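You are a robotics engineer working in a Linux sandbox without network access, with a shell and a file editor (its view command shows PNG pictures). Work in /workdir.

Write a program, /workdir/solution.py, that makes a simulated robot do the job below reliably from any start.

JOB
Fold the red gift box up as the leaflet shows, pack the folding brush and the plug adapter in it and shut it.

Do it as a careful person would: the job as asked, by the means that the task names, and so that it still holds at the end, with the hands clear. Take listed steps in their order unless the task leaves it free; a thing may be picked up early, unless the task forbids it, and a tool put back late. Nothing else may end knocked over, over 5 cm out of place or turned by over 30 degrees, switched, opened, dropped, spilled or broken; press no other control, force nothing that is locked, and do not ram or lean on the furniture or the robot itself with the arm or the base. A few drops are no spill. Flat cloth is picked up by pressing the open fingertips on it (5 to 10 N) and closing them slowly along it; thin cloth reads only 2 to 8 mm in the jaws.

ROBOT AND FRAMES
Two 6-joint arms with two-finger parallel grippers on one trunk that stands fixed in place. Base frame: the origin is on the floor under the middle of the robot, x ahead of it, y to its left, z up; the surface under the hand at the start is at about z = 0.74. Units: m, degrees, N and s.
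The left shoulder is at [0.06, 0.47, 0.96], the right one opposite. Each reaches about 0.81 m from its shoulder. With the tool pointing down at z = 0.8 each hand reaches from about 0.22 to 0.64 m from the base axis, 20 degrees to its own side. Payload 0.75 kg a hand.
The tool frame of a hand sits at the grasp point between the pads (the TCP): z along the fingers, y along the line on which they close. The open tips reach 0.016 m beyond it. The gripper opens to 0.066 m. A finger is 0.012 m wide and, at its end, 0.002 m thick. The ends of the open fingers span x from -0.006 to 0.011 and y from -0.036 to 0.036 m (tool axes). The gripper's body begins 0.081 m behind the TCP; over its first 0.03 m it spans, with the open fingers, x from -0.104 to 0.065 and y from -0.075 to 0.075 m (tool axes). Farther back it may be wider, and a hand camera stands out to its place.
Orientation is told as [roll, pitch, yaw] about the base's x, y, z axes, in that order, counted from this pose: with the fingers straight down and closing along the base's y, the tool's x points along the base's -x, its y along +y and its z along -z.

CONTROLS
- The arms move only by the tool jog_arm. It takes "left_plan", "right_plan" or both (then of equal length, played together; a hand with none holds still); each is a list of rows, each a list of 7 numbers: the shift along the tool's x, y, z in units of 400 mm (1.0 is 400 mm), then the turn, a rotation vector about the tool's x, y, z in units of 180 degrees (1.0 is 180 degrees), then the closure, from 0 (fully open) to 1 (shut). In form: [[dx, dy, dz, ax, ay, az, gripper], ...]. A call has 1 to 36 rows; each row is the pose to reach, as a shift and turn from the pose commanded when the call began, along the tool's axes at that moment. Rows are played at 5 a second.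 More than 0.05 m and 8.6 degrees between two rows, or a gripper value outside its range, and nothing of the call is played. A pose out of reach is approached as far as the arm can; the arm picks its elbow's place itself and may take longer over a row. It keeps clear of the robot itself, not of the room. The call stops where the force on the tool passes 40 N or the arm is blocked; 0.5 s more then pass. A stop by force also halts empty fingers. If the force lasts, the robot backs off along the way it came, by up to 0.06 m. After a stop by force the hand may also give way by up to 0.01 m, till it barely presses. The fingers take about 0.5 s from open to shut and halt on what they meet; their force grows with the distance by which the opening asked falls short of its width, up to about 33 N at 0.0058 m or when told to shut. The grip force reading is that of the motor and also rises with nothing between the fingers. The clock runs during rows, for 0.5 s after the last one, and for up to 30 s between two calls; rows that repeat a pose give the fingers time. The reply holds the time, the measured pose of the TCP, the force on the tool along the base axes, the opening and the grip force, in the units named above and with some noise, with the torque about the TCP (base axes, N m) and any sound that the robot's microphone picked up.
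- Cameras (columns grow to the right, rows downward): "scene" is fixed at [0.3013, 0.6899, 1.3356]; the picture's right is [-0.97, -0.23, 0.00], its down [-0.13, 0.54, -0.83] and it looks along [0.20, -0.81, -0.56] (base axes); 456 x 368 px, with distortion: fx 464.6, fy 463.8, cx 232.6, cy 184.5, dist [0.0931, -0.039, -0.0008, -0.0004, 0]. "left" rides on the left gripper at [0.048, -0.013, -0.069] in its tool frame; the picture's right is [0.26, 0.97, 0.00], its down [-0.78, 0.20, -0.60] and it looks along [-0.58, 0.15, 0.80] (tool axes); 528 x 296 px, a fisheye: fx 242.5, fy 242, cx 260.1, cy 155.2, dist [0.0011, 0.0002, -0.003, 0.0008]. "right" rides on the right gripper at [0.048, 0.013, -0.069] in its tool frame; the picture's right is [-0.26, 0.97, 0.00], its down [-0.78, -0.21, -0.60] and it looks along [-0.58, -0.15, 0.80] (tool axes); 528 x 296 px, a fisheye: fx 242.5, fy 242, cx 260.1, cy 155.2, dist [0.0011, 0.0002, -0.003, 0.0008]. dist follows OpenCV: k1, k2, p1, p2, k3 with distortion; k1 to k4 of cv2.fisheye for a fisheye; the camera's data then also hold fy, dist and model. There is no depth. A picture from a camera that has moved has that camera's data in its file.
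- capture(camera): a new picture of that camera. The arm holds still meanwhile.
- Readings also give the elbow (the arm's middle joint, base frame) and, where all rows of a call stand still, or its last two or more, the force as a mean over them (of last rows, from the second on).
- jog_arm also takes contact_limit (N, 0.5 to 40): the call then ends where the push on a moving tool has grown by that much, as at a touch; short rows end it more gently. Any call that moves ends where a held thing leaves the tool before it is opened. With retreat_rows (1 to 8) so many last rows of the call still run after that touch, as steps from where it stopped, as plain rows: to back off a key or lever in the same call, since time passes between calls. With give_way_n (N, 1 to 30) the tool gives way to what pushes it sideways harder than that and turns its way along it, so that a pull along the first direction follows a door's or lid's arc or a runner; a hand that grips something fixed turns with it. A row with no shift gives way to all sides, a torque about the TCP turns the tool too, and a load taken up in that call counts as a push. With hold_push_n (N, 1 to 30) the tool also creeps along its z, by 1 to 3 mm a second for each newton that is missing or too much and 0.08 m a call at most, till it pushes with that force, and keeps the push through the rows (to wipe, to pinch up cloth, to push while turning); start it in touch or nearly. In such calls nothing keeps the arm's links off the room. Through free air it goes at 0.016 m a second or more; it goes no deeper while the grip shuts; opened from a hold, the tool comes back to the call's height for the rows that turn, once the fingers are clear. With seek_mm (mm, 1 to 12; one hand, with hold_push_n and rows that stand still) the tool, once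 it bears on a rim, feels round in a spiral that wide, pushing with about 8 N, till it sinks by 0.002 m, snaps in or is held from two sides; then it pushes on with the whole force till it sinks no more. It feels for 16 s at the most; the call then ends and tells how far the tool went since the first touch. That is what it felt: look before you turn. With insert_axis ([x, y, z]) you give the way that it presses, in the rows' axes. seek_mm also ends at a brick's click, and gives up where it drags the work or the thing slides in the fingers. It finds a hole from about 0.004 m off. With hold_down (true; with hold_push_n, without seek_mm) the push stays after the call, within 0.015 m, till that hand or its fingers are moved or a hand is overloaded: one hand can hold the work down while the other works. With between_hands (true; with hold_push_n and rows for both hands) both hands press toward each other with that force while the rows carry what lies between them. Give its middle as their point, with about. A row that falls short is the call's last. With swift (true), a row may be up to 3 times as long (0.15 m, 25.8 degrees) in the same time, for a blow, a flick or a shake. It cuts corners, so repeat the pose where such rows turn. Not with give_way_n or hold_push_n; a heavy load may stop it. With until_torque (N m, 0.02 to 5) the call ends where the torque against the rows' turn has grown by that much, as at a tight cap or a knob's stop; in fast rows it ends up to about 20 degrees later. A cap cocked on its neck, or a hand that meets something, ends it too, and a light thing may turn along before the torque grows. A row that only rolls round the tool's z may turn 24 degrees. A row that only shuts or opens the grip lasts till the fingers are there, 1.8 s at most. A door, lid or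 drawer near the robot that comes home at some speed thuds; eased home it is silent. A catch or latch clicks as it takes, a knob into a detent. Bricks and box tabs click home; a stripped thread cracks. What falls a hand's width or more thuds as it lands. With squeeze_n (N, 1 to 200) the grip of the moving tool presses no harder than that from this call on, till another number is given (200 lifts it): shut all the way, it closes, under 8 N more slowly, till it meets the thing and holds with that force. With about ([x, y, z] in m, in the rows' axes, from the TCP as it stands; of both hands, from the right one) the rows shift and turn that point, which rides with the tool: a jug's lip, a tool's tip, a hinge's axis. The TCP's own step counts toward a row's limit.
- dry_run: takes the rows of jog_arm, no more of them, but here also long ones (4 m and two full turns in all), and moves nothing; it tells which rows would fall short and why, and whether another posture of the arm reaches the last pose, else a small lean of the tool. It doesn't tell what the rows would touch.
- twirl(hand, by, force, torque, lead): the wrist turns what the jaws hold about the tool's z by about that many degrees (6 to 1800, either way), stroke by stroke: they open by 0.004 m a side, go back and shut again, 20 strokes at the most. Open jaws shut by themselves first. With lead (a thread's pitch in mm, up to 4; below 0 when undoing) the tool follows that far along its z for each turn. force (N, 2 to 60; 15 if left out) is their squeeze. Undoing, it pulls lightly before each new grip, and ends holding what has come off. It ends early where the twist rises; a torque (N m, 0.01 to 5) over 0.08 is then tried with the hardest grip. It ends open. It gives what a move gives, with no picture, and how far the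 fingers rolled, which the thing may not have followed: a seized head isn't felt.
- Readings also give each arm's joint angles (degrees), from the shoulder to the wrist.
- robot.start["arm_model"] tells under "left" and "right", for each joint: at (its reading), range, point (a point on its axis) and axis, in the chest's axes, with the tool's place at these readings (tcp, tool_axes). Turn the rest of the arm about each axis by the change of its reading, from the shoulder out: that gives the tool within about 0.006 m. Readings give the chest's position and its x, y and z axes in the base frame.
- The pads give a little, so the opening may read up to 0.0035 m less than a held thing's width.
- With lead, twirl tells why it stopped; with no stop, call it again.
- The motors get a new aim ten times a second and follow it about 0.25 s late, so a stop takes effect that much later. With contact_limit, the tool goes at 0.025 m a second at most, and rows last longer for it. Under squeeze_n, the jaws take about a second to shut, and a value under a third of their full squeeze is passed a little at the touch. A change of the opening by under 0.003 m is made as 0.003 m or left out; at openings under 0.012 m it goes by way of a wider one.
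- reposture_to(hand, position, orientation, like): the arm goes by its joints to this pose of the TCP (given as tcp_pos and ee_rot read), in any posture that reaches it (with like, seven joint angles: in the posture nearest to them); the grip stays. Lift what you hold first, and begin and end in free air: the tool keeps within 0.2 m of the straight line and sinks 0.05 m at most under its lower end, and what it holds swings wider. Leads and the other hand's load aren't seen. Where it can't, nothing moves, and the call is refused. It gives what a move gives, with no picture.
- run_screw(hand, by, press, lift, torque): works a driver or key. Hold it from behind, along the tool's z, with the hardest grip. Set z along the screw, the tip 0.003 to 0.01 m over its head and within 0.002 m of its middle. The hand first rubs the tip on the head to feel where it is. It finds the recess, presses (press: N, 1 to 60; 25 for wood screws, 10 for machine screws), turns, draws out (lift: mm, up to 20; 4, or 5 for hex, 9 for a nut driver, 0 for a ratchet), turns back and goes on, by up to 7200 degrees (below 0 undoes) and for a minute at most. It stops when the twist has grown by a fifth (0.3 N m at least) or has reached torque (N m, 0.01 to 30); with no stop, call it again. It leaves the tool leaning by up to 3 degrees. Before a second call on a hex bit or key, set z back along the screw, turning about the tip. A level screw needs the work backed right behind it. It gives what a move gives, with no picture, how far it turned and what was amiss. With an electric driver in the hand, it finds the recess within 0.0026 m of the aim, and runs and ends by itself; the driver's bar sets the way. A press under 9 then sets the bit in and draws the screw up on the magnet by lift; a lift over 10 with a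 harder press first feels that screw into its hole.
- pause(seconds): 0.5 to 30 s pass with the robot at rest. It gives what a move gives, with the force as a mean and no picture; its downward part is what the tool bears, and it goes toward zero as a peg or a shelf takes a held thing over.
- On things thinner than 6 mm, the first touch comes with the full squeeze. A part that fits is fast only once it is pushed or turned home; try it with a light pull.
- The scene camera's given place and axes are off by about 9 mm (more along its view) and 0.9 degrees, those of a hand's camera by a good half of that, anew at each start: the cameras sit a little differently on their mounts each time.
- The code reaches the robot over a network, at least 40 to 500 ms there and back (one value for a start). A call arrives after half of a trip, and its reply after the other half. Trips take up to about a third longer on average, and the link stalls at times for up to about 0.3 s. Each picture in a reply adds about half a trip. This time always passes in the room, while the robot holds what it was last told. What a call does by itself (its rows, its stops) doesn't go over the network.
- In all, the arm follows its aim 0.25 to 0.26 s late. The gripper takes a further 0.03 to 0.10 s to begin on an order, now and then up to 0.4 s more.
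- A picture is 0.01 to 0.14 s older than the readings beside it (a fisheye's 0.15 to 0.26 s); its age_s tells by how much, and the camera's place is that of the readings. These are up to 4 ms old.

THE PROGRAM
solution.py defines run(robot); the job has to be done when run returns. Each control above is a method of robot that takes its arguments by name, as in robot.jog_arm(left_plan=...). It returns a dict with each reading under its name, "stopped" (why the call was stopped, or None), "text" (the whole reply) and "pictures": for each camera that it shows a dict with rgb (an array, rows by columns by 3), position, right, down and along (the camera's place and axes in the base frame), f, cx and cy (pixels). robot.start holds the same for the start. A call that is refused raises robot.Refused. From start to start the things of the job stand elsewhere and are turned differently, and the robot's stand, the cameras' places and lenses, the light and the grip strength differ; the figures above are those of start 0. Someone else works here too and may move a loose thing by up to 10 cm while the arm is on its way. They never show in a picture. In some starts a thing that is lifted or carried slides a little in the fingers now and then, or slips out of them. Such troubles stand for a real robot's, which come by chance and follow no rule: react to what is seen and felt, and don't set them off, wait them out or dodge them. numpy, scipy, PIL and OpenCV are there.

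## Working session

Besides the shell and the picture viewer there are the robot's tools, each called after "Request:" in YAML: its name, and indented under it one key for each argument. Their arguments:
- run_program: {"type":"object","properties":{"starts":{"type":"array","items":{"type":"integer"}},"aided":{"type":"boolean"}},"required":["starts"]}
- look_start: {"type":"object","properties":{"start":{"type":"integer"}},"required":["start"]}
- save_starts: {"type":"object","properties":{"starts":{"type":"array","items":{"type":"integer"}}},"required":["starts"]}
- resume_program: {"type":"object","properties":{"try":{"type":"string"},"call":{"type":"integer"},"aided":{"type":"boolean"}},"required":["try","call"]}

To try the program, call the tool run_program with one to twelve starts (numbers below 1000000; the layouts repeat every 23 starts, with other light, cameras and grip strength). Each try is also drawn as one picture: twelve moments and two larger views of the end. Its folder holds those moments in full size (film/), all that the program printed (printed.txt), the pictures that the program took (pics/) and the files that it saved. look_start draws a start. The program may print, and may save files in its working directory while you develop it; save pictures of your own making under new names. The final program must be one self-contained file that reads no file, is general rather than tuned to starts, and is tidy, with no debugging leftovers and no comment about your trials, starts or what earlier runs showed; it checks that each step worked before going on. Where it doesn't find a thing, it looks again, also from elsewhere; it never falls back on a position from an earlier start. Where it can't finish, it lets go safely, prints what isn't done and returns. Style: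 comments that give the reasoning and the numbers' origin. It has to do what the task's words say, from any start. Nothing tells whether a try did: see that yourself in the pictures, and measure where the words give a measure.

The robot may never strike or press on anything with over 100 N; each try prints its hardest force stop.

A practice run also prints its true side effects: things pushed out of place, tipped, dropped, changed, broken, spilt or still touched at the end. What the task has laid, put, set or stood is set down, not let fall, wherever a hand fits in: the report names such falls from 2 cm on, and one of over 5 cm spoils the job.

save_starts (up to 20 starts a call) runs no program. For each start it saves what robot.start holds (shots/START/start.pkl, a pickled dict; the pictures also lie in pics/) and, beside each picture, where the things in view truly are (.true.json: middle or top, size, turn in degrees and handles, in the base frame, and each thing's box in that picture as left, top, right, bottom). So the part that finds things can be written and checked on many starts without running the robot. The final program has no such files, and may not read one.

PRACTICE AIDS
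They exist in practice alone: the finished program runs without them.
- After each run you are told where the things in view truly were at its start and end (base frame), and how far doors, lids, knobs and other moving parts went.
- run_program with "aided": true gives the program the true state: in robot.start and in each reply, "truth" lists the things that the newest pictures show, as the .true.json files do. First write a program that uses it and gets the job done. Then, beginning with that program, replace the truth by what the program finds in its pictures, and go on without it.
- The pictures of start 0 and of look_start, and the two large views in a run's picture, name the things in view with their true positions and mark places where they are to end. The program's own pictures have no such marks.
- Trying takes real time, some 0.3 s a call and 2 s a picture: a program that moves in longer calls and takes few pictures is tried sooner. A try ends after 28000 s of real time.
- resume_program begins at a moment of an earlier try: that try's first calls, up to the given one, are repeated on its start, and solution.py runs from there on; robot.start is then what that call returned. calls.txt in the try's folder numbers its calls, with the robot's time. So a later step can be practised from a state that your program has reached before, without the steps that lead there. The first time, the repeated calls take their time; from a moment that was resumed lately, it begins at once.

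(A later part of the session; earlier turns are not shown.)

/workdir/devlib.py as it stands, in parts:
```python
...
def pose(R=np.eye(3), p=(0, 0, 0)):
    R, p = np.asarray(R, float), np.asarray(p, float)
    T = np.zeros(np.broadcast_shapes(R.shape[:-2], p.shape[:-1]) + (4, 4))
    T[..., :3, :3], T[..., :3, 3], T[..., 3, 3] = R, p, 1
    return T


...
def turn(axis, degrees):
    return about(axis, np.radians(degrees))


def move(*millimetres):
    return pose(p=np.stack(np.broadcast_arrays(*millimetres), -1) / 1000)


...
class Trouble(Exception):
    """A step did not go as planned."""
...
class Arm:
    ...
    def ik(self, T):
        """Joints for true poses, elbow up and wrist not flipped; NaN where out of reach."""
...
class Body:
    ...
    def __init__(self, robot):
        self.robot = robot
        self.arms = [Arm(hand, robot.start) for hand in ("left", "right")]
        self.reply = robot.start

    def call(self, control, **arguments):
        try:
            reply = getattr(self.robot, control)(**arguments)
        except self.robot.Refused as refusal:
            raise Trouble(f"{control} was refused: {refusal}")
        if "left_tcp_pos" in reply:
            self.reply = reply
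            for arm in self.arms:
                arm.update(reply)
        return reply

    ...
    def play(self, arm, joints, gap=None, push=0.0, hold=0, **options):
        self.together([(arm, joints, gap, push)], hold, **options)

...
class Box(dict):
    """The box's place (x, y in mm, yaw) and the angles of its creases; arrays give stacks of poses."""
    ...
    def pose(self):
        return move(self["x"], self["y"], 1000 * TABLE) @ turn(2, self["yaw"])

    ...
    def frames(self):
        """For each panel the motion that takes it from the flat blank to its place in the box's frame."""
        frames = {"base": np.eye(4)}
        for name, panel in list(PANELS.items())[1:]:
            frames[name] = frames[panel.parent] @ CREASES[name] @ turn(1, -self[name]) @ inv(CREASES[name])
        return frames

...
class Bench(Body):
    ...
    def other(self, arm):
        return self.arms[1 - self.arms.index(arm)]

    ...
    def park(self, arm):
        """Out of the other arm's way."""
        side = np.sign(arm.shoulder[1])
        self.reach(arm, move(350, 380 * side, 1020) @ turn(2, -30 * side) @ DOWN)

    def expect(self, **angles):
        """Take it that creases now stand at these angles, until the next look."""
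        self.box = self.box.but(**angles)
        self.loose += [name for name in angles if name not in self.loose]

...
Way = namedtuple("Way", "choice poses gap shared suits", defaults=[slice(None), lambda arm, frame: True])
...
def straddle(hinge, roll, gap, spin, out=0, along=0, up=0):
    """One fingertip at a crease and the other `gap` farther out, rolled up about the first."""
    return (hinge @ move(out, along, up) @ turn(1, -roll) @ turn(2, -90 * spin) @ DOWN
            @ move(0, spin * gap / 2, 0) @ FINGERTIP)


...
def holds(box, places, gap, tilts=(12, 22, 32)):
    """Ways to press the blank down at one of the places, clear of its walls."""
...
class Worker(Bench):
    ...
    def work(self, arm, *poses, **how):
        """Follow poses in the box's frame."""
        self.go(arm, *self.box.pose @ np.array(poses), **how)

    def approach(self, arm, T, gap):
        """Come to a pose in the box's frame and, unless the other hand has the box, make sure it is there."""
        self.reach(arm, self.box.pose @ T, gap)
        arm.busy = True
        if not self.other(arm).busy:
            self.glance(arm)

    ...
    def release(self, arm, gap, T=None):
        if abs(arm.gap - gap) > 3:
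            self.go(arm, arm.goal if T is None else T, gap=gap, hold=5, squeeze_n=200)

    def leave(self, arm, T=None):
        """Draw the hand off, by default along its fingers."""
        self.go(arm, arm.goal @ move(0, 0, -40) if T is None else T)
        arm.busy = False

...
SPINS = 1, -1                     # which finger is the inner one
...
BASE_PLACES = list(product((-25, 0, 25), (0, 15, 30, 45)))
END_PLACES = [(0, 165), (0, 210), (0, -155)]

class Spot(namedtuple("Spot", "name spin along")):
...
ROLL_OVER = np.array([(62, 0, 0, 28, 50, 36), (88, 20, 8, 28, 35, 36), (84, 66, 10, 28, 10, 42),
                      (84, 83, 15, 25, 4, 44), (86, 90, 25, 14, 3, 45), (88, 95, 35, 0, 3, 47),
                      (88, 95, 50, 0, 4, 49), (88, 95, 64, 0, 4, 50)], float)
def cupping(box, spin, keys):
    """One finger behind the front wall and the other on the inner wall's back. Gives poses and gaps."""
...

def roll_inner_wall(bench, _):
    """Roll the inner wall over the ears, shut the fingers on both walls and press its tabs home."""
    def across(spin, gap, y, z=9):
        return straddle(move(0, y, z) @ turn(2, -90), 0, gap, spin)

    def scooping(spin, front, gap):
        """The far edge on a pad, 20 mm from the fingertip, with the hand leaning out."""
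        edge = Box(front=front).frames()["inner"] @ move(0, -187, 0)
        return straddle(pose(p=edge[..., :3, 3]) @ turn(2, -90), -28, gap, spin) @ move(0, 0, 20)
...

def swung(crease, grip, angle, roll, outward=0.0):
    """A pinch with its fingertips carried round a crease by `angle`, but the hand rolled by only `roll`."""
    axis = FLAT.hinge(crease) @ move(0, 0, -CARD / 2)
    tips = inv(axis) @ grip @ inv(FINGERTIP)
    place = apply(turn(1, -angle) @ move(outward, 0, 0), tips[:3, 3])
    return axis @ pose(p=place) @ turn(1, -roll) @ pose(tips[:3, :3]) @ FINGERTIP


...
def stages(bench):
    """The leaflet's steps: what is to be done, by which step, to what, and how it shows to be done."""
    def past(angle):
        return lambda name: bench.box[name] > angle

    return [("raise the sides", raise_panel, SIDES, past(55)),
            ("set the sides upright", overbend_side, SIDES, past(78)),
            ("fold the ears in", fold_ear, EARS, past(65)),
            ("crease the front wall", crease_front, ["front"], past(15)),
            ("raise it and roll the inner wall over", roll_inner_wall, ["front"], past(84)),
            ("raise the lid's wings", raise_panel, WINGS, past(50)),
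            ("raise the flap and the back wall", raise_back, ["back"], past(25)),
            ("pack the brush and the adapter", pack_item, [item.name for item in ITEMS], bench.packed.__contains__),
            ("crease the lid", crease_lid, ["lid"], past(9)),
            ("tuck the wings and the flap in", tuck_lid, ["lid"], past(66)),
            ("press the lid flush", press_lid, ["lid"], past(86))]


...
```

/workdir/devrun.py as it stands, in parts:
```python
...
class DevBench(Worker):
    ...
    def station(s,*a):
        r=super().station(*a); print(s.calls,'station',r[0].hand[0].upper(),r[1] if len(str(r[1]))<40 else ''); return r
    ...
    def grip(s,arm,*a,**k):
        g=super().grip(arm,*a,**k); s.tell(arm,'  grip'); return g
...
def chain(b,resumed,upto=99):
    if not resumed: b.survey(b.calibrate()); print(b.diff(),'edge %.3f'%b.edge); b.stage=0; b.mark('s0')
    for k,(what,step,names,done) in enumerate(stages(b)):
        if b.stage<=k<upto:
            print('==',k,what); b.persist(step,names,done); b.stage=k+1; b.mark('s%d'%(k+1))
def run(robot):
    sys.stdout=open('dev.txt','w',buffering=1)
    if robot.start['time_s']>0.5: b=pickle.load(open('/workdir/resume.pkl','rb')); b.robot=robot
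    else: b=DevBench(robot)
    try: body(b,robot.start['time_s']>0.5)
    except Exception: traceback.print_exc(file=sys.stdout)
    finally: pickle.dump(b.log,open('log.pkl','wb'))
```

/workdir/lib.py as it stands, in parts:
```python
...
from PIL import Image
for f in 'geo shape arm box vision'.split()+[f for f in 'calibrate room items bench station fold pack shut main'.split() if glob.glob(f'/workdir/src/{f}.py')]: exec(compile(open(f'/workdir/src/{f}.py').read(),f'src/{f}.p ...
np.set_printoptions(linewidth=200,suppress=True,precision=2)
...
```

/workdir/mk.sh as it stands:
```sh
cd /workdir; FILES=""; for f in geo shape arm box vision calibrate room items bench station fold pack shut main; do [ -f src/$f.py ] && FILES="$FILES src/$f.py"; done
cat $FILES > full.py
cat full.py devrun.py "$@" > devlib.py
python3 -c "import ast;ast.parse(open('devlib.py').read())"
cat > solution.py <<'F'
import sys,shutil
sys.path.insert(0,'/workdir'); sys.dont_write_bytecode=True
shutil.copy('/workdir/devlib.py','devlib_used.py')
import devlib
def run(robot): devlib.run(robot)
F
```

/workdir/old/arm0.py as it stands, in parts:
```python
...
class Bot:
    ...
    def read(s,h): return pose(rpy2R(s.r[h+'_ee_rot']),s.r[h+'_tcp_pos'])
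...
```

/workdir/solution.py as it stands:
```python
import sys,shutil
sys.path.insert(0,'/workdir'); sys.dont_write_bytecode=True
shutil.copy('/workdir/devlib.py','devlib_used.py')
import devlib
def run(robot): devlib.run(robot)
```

```bash
cd /workdir && sed -n 100,109p explib.py; ls runs/037_start8 runs/040_start8; grep -l -i "click" runs/0[34]*_start8/*.txt; for r in 034 037 040; do echo == $r; grep -i -B8 -A4 click runs/${r}_start8/printed.txt runs/${r}_start8/dev.txt 2>/dev/null | cut -c1-220 | head -30; done
```

```text
def cup(B,keys,spin,n=6,s=44):
    out=[];gaps=[]
    for k0,k1 in zip(keys,keys[1:]):
        for t in np.linspace(0,1,n+1)[1:]:
            f,r,i,rho,free=np.array(k0)*(1-t)+np.array(k1)*t
            fr=B.copy(front=f,rim=r,inner=i).frames(); p=apply(fr['inner'],mm(0,-130.5-s,0))
            h=apply(inv(fr['front']),p)[2]*1000; g=min(64,(h+free)/np.cos(np.radians(rho-(90-f))))
            H=B.F@move(*apply(inv(B.F),p)*1000)@turn(2,-90)
            out.append(straddle(H,-rho,g,spin=spin)); gaps.append(g)
    return np.array(out),np.array(gaps)
runs/037_start8:
calls.txt
ck_down_272.pkl
devlib_used.py
film
film.png
log.pkl
pics
printed.txt
solution.py

runs/040_start8:
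calls.txt
ck_closed_277.pkl
ck_rolled_286.pkl
devlib_used.py
film
film.png
log.pkl
pics
printed.txt
solution.py
runs/039_start8/printed.txt
runs/040_start8/printed.txt
== 034
== 037
== 040
runs/040_start8/printed.txt-274 gap r tip [  4.3 -58.2  10.9] off [0. 0. 0.] 0.0 F [ 2.8  4.6 -1.8] gap 23.5 (0.3349 -0.0577 -0.6) front=89 rim=85 inner=80
runs/040_start8/printed.txt-the right arm was stopped: stopped in row 4 (right hand): the held thing left the tool; the commanded pose is now the measured one
runs/040_start8/printed.txt-275 gap r tip [  4.6 -60.8  17.7] off [0. 0. 0.] 0.0 F [ 2.7  4.  -3.2] gap 20.4 (0.3364 -0.0534 -0.6) front=89 rim=75 inner=96
runs/040_start8/printed.txt-276 gap r tip [  4.8 -64.1  14.9] off [3.5 2.4 5.9] 1.1 F [0.4 1.3 2.2] gap 15.8 (0.3367 -0.0536 -0.6) front=90 rim=70 inner=108
runs/040_start8/printed.txt-277 gap r tip [  5.6 -63.4  17. ] off [4.2 5.  8. ] 1.4 F [ 3.6  5.2 -3.1] gap 12.7 (0.3367 -0.0535 -0.7) front=90 rim=70 inner=108
runs/040_start8/printed.txt-MARK closed 277
runs/040_start8/printed.txt-279 squeezed r tip [  5.2 -65.   17.9] off [3.3 3.5 8.9] 1.3 F [2.7 3.4 0.1] gap 8.6 (0.3362 -0.0534 -0.7) front=90 rim=70 inner=110
runs/040_start8/printed.txt-280 down r tip [  5.4 -64.9  16.7] off [3.3 3.2 9.7] 1.3 F [-1.  -1.2 10.4] gap 8.6 (0.3360 -0.0538 -0.7) front=90 rim=71 inner=109
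runs/040_start8/printed.txt:    281 SOUND heard: click, click
runs/040_start8/printed.txt-281 down r tip [  5.2 -64.7  15.4] off [ 3.1  3.4 10.4] 1.3 F [-1.5 -1.5 17.2] gap 8.6 (0.3360 -0.0537 -0.7) front=90 rim=81 inner=100
runs/040_start8/printed.txt-282 down r tip [  5.2 -64.7  11.6] off [3.2 3.3 7.6] 1.1 F [-1.5 -1.3 18.9] gap 8.9 (0.3360 -0.0539 -0.7) front=90 rim=81 inner=100
runs/040_start8/printed.txt-283 down r tip [  5.2 -64.7   8.1] off [3.1 3.3 4.1] 1.1 F [ 2.   3.8 18.4] gap 8.9 (0.3360 -0.0539 -0.7) front=90 rim=81 inner=100
runs/040_start8/printed.txt-284 eased r tip [  5.  -71.6   6.5] off [ 2.7 -2.4  2.5] 0.4 F [-1.9 -3.5  0.5] gap 63.8 (0.3358 -0.0529 -0.7) front=90 rim=81 inner=98
```

View /workdir/runs/077_start8/film.png

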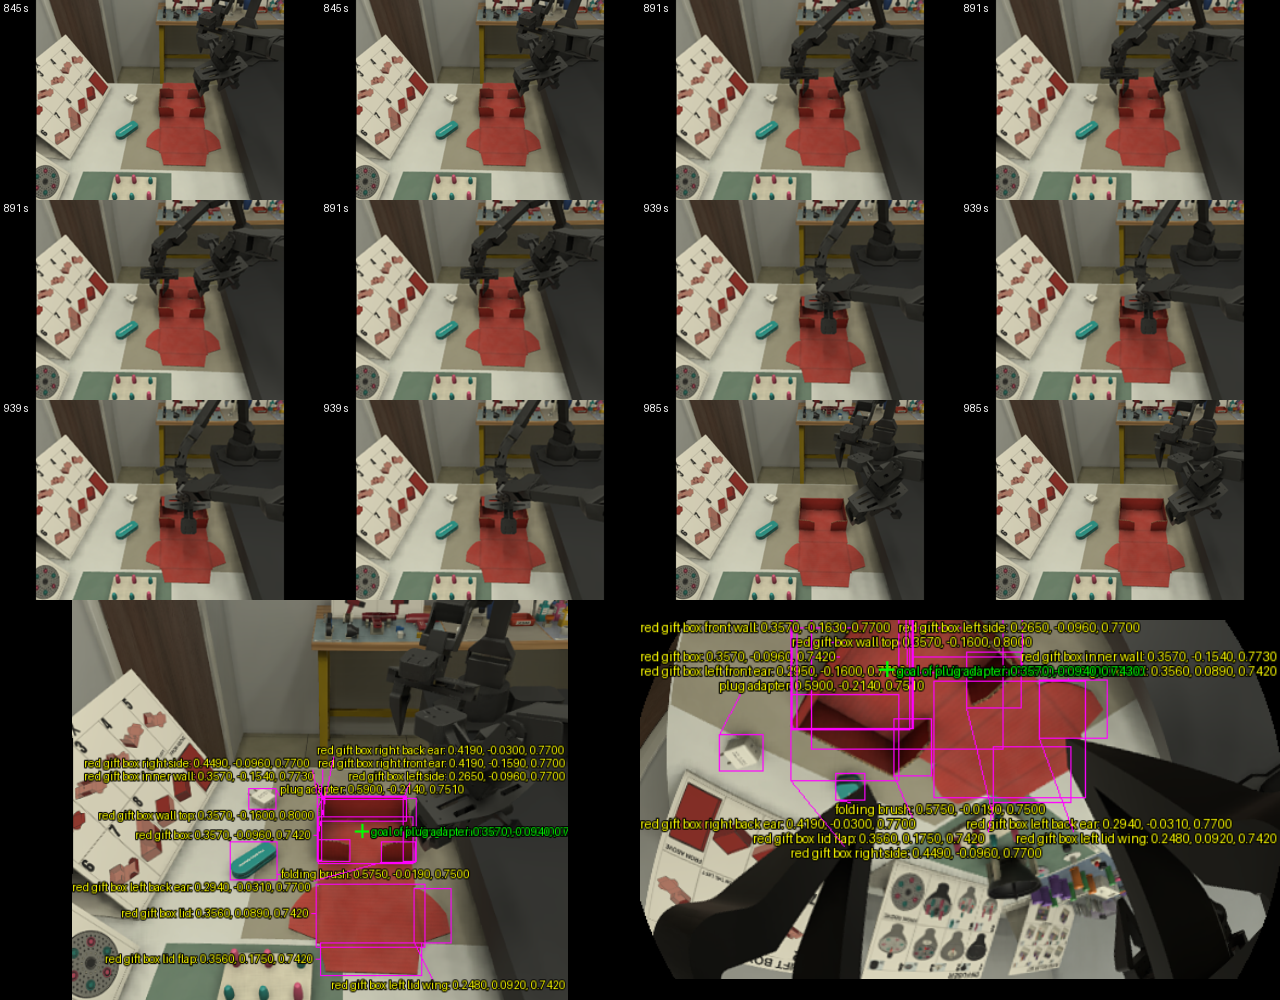

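```bash
cd /workdir && tail -22 runs/040_start8/devlib_used.py | cut -c1-260; cat runs/040_start8/printed.txt | cut -c1-200 | head -30; tail -16 runs/039_start8/devlib_used.py | cut -c1-260; cat runs/039_start8/printed.txt | cut -c1-200 | tail -22
```

```text
    b.go(a,P(-2.6,66,-2.5,0),push=3,step=.003,degrees=1.5); b.go(a,a.goal,push=14,hold=1); b.tell(a,'press')
    for stroke in range(4):
        r=-2.6 if stroke==0 else 0
        shut(b,a,P(r,(L,L-10,20,10)[stroke],(-1,0,0,0)[stroke]),14 if stroke==0 else 10,8 if stroke==0 else 10); b.tell(a,'grip'); g=a.gap
        if g<10: return k
        b.go(a,*[P(t,g,-1) for t in np.linspace(0,top,10)],push=10,hold=25); b.tell(a,'rolled')
        b.go(a,P(top,66,-1),push=8,gap=66,hold=3)
        b.go(a,*[P(t,66,-3) for t in np.linspace(top,0,10)],push=8); b.tell(a,'back')
def body(b,resumed):
    L,R=b.arms; B=b.true.copy(x=.3348,y=-.0589,yaw=-.6); k=dict(spin=-1)
    def Q(y,z,gap): return straddle(B.F@move(0,y,z)@turn(2,-90),0,gap,**k)
    b.go(R,Q(-41,9,31))
    for gap in (25,20,16,12.5):
        try: b.go(R,Q(-69.5+gap,9,gap),gap=gap,step=.004,hold=3)
        except Trouble as e: print(e)
        b.tell(R,'gap')
    b.mark('closed')
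    shut(b,R,R.goal,0,6); b.tell(R,'squeezed'); G=R.goal
    for d,f in((2,5),(4,10),(5,15),(5,22)):
        b.go(R,move(0,0,-d)@G,push=f,step=.002,hold=3); b.tell(R,'down')
    b.go(R,R.goal,gap=64,hold=6,squeeze_n=200); b.tell(R,'eased')
    b.go(R,move(0,0,80)@R.goal); b.tell(R,'off'); b.picture(R); b.mark('rolled')
the right arm was stopped: stopped in row 3 (right hand): the held thing left the tool; the commanded pose is now the measured one
274 gap r tip [  4.3 -58.2  10.9] off [0. 0. 0.] 0.0 F [ 2.8  4.6 -1.8] gap 23.5 (0.3349 -0.0577 -0.6) front=89 rim=85 inner=80
the right arm was stopped: stopped in row 4 (right hand): the held thing left the tool; the commanded pose is now the measured one
275 gap r tip [  4.6 -60.8  17.7] off [0. 0. 0.] 0.0 F [ 2.7  4.  -3.2] gap 20.4 (0.3364 -0.0534 -0.6) front=89 rim=75 inner=96
276 gap r tip [  4.8 -64.1  14.9] off [3.5 2.4 5.9] 1.1 F [0.4 1.3 2.2] gap 15.8 (0.3367 -0.0536 -0.6) front=90 rim=70 inner=108
277 gap r tip [  5.6 -63.4  17. ] off [4.2 5.  8. ] 1.4 F [ 3.6  5.2 -3.1] gap 12.7 (0.3367 -0.0535 -0.7) front=90 rim=70 inner=108
MARK closed 277
279 squeezed r tip [  5.2 -65.   17.9] off [3.3 3.5 8.9] 1.3 F [2.7 3.4 0.1] gap 8.6 (0.3362 -0.0534 -0.7) front=90 rim=70 inner=110
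280 down r tip [  5.4 -64.9  16.7] off [3.3 3.2 9.7] 1.3 F [-1.  -1.2 10.4] gap 8.6 (0.3360 -0.0538 -0.7) front=90 rim=71 inner=109
    281 SOUND heard: click, click
281 down r tip [  5.2 -64.7  15.4] off [ 3.1  3.4 10.4] 1.3 F [-1.5 -1.5 17.2] gap 8.6 (0.3360 -0.0537 -0.7) front=90 rim=81 inner=100
282 down r tip [  5.2 -64.7  11.6] off [3.2 3.3 7.6] 1.1 F [-1.5 -1.3 18.9] gap 8.9 (0.3360 -0.0539 -0.7) front=90 rim=81 inner=100
283 down r tip [  5.2 -64.7   8.1] off [3.1 3.3 4.1] 1.1 F [ 2.   3.8 18.4] gap 8.9 (0.3360 -0.0539 -0.7) front=90 rim=81 inner=100
284 eased r tip [  5.  -71.6   6.5] off [ 2.7 -2.4  2.5] 0.4 F [-1.9 -3.5  0.5] gap 63.8 (0.3358 -0.0529 -0.7) front=90 rim=81 inner=98
285 off r tip [  7.8 -68.3  91.9] off [5.5 0.7 7.8] 1.2 F [-0.1 -1.  -3.8] gap 63.8 (0.3358 -0.0529 -0.7) front=90 rim=81 inner=98
MARK rolled 286
    b.go(a,P(-2.6,66,-2.5,0),push=3,step=.003,degrees=1.5); b.go(a,a.goal,push=14,hold=1); b.tell(a,'press')
    for stroke in range(4):
        r=-2.6 if stroke==0 else 0
        shut(b,a,P(r,(L,L-10,20,10)[stroke],(-1,0,0,0)[stroke]),14 if stroke==0 else 10,8 if stroke==0 else 10); b.tell(a,'grip'); g=a.gap
        if g<10: return k
        b.go(a,*[P(t,g,-1) for t in np.linspace(0,top,10)],push=10,hold=25); b.tell(a,'rolled')
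        b.go(a,P(top,66,-1),push=8,gap=66,hold=3)
        b.go(a,*[P(t,66,-3) for t in np.linspace(top,0,10)],push=8); b.tell(a,'back')
def body(b,resumed):
    L,R=b.arms; k=dict(spin=-1)
    B=b.true; T=straddle(B.F@move(0,-61,61.5)@turn(2,-90),0,0,**k)
    b.go(R,move(0,0,15)@T,gap=0); b.sync(R,R.aim); b.go(R,T,step=.004,hold=1); b.tell(R,'touch')
    for d,f in((1,4),(2,8),(2,12),(3,16),(3,22)):
        b.go(R,move(0,0,-d)@T,push=f,hold=3); b.tell(R,'press %d'%f)
    print(b.reply['text'][-300:])
    b.go(R,move(0,0,60)@T,gap=66); b.tell(R,'off'); b.picture(R); b.picture(); b.mark('pressed')
295 touch r tip [  3.7 -60.7  61.3] off [ 0.8  0.3 -0.2] 0.2 F [-0.3  1.8  1.7] gap 0.0 (0.3234 -0.0827 -0.5) front=90 rim=77 inner=102
    296 SOUND heard: click, click
296 press 4 r tip [  3.8 -60.7  59.7] off [ 0.6  0.1 -0.8] 0.3 F [1.6 2.1 6.7] gap 0.0 (0.3233 -0.0829 -0.5) front=90 rim=81 inner=98
297 press 8 r tip [  3.8 -60.7  59.5] off [0.6 0.1 0. ] 0.3 F [ 1.3  1.9 12. ] gap 0.0 (0.3233 -0.0829 -0.5) front=90 rim=82 inner=98
298 press 12 r tip [  3.8 -60.7  59.2] off [ 0.6  0.1 -0.3] 0.3 F [ 1.5  2.2 13.8] gap 0.0 (0.3233 -0.0829 -0.5) front=90 rim=84 inner=96
299 press 16 r tip [  3.9 -60.8  58.4] off [ 0.7 -0.1 -0.1] 0.3 F [ 1.8  2.4 17.5] gap 0.0 (0.3233 -0.0830 -0.5) front=90 rim=91 inner=88
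300 press 22 r tip [  3.5 -60.9  57.9] off [ 0.3 -0.4 -0.6] 0.2 F [ 0.3  0.7 22.2] gap 0.0 (0.3233 -0.0832 -0.5) front=90 rim=95 inner=86 UP0,1
ip_force: 22.8
right_joint angles: [50.7, 26.2, 0.0, 102.6, 2.4, 50.0, 52.4]
right_elbow: [0.1782, -0.3261, 1.2031]
right joints allow a turn about the tool's z of: [120.0, -220.0]
chest position: [-0.0002, 0.0001, 0.9598]
chest axes: [[1.0, 0.0, 0.0002], [0.0, 1.0, -0.0002], [-0.0002, 0.0002, 1.0]]
301 off r tip [  7.6 -24.1 121.3] off [ 1.8 -1.  -0.2] 0.2 F [-0.1  0.4 -4.1] gap 66.0 (0.3200 -0.1207 0.2) front=90 rim=94 inner=86
MARK pressed 303
```

```bash
cd /workdir && cat > ed.py <<'E'
def sub(f,a,b,n=1):
    f='/workdir/src/'+f+'.py' if '.' not in f else f
    s=open(f).read(); assert a in s,(f,a); open(f,'w').write(s.replace(a,b) if n==0 else s.replace(a,b,n))
def cut(f,a,b,new):
    """replace from marker a up to (not including) marker b"""
    f='/workdir/src/'+f+'.py' if '.' not in f else f
    s=open(f).read(); i=s.index(a); j=s.index(b,i+1) if b else len(s); open(f,'w').write(s[:i]+new+s[j:])
E
python3 - <<'E'
from ed import *
cut('fold','def roll_inner_wall','def swung','''def across_front(spin, gap, along=0, up=9):
    """The outer fingertip at the foot of the front wall, the other `gap` farther in."""
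    return straddle(move(along, gap - 70, up) @ turn(2, -90), 0, gap, spin)


def roll_inner_wall(bench, _):
    """Raise the front wall and roll the inner wall over the ears."""
    def scooping(spin, front, gap):
        """The far edge on a pad, 20 mm from the fingertip, with the hand leaning out."""
        edge = Box(front=front).frames()["inner"] @ move(0, -187, 0)
        return straddle(pose(p=edge[..., :3, 3]) @ turn(2, -90), -28, gap, spin) @ move(0, 0, 20)

    keys, start = ROLL_OVER, max(min(bench.box["front"], 55) - 5, 14)
    ways = [Way(spin, np.array([move(0, -10, 30) @ scooping(spin, start, 4), scooping(spin, start, 4),
                                *cupping(bench.box, spin, keys)[0], across_front(spin, 9), across_front(spin, 30, up=80)]),
                64, slice(6)) for spin in SPINS]
    arm, spin, hold = bench.station(ways, holds(bench.box, BASE_PLACES, 10))
    bench.hold(bench.other(arm), hold, 12)
    bench.approach(arm, move(0, -10, 30) @ scooping(spin, start, 4), 4)
    bench.work(arm, move(0, -10, 0) @ scooping(spin, start, 4))
    bench.expect(front=90, rim=81, inner=98)
    bench.work(arm, *scooping(spin, np.linspace(start, 50, 8), 4))
    bench.work(arm, scooping(spin, 58, 50), gap=50, hold=2)
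    for k in range(len(keys) - 1):
        poses, gaps = cupping(bench.box, spin, np.linspace(keys[k], keys[k + 1], 7)[1:])
        bench.play(arm, arm.ik(bench.box.pose @ poses), gap=gaps, hold=2, push=3 * (k > 1))
        if k == 2:                # the wall is now between the fingers, and needs the holder's room
            bench.leave(bench.other(arm))
            bench.park(bench.other(arm))
    press_home(bench, arm, spin)


def press_home(bench, arm, spin, along=0):
    """Shut the fingers on the double wall, which slides the tabs over their slots, and press them in."""
    for gap in (30, 25, 20, 16, 12.5):
        bench.work(arm, across_front(spin, gap, along), gap=gap, step=0.004, hold=2)
    if not 6 < bench.grip(arm, bench.box.pose @ across_front(spin, 9, along), 20) < 11:
        raise Trouble("the inner wall did not come to the front wall")
    for up, force in ((8, 6), (7, 12), (6, 18)):
        if bench.clicks < TABS:
            bench.work(arm, across_front(spin, 9, along, up), push=force, step=0.002, hold=3)
    bench.release(arm, 26)
    bench.leave(arm, move(0, 0, 75) @ arm.goal)


def press_tabs(bench, _):
    """Take the double wall anew, if possible at another place, when a tab has not clicked."""
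    places = np.random.default_rng(round(bench.reply["time_s"])).permutation([-45, 0, 45])[:2]
    ways = [Way((spin, along), np.array([across_front(spin, 44, along - 0.0, up) for up in (80, 9)]), 44)
            for spin, along in product(SPINS, places)]
    arm, (spin, along), _ = bench.station(ways)
    bench.approach(arm, move(0, -5, 0) @ across_front(spin, 44, along, 80), 44)
    bench.work(arm, move(0, -5, 0) @ across_front(spin, 44, along))
    press_home(bench, arm, spin, along)


''')
sub('fold','along - 0.0','along')
sub('fold','END_PLACES = [','TABS = 2\nEND_PLACES = [')
sub('arm','''        self.reply = robot.start
''','''        self.reply = robot.start
        self.clicks = 0           # how many have been heard
''')
sub('arm','''        if "left_tcp_pos" in reply:
''','''        self.clicks += "".join(re.findall("heard:.*", reply["text"])).count("click")
        if "left_tcp_pos" in reply:
''')
sub('main','''["front"], past(84)),
''','''["front"], past(84)),
            ("press its tabs home", press_tabs, ["tabs"], lambda _: bench.clicks >= TABS),
''')
sub('devrun.py',"b.robot=robot","b.robot=robot; b.__dict__.setdefault('clicks',0)")
E
cat > exp.py <<'E'
def body(b,resumed):
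    b.verbose=True; chain(b,resumed,8)
E
sh mk.sh exp.py
```

```text
(no output)
```

Request:
resume_program:
  try: "076_start8"
  call: 405
  aided: true

```text
start 8: the program ran to its end; ended at 1299 s after 212 calls; force stops 4, the hardest at 42 N; side effects: none; picture: runs/078_start8/film.png
truly, at the start (base frame, m): red gift box middle [0.355, -0.144, 0.741], turned 2.0 degrees; folding brush middle [0.575, -0.019, 0.75], turned 47.0 degrees; red gift box inside top [0.355, -0.142, 0.743], turned 2.0 degrees; plug adapter middle [0.59, -0.214, 0.751], turned -128.0 degrees; red gift box lid middle [0.348, 0.041, 0.741], turned to -0.0 degrees (shut 90.0, open 0.0); red gift box back wall middle [0.352, -0.049, 0.741], turned to -0.0 degrees (shut 90.0, open 0.0); red gift box lid flap middle [0.344, 0.126, 0.741], turned to -0.0 degrees (shut 90.0, open 0.0); red gift box right lid wing middle [0.456, 0.049, 0.741], turned to 0.0 degrees (shut 90.0, open 0.0); red gift box left lid wing middle [0.24, 0.04, 0.741], turned to 0.0 degrees (shut 90.0, open 0.0); red gift box right back ear middle [0.472, -0.047, 0.741], turned to 0.0 degrees (shut 90.0, open 0.0); red gift box left back ear middle [0.232, -0.056, 0.741], turned to 0.0 degrees (shut 90.0, open 0.0); short finger middle [0.465, 0.195, 0.76], turned -90.0 degrees; red gift box inner wall middle [0.362, -0.302, 0.741], turned to -0.0 degrees (shut 90.0, open 0.0); red gift box wall top middle [0.361, -0.271, 0.741], turned to -0.0 degrees (shut 90.0, open 0.0); red gift box front wall middle [0.359, -0.239, 0.741], turned to -0.0 degrees (shut 90.0, open 0.0); red gift box right side middle [0.475, -0.139, 0.741], turned to -0.0 degrees (shut 90.0, open 0.0)
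truly, at the end (base frame, m): red gift box middle [0.343, -0.103, 0.742], turned -11.0 degrees; folding brush middle [0.575, -0.019, 0.75], turned 47.0 degrees; red gift box inside top [0.343, -0.101, 0.743], turned -11.0 degrees; plug adapter middle [0.59, -0.214, 0.751], turned -128.0 degrees; red gift box wall top middle [0.33, -0.165, 0.799], turned to 82.3 degrees (shut 90.0, open 0.0); red gift box left side middle [0.253, -0.085, 0.77], turned to 90.0 degrees (shut 90.0, open 0.0); red gift box left lid wing middle [0.288, 0.1, 0.762], turned to 73.1 degrees (shut 90.0, open 0.0); red gift box inner wall middle [0.331, -0.161, 0.771], turned to 96.9 degrees (shut 90.0, open 0.0); red gift box front wall middle [0.329, -0.168, 0.77], turned to 89.6 degrees (shut 90.0, open 0.0); red gift box left back ear middle [0.295, -0.026, 0.77], turned to 85.7 degrees (shut 90.0, open 0.0); red gift box right side middle [0.433, -0.121, 0.77], turned to 89.5 degrees (shut 90.0, open 0.0); red gift box right back ear middle [0.417, -0.051, 0.77], turned to 85.2 degrees (shut 90.0, open 0.0); red gift box lid middle [0.379, 0.079, 0.742], turned to -0.0 degrees (shut 90.0, open 0.0); red gift box lid flap middle [0.396, 0.163, 0.742], turned to 0.7 degrees (shut 90.0, open 0.0); red gift box back wall middle [0.361, -0.009, 0.742], turned to -0.0 degrees (shut 90.0, open 0.0); short finger middle [0.465, 0.195, 0.76], turned -90.0 degrees
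truly, parts that move: red gift box lid turns from 90 (shut) to 0 (open) degrees: -0 at the start, -4.5 to 0.3 on the way, -0 at the end; red gift box back wall turns from 90 (shut) to 0 (open) degrees: -0 at the start, -2.2 to 0.5 on the way, -0 at the end; red gift box lid flap turns from 90 (shut) to 0 (open) degrees: -0 at the start, -0 to 0.8 on the way, 0.7 at the end; red gift box right lid wing turns from 90 (shut) to 0 (open) degrees: 0 at the start, 0 to 125.8 on the way, 72.2 at the end; red gift box left lid wing turns from 90 (shut) to 0 (open) degrees: 0 at the start, 0 to 128.6 on the way, 73.1 at the end; red gift box right back ear turns from 90 (shut) to 0 (open) degrees: 0 at the start, 0 to 86.3 on the way, 85.2 at the end; red gift box left back ear turns from 90 (shut) to 0 (open) degrees: 0 at the start, 0 to 86.8 on the way, 85.7 at the end; red gift box inner wall turns from 90 (shut) to 0 (open) degrees: -0 at the start, -0 to 109.6 on the way, 96.9 at the end
```

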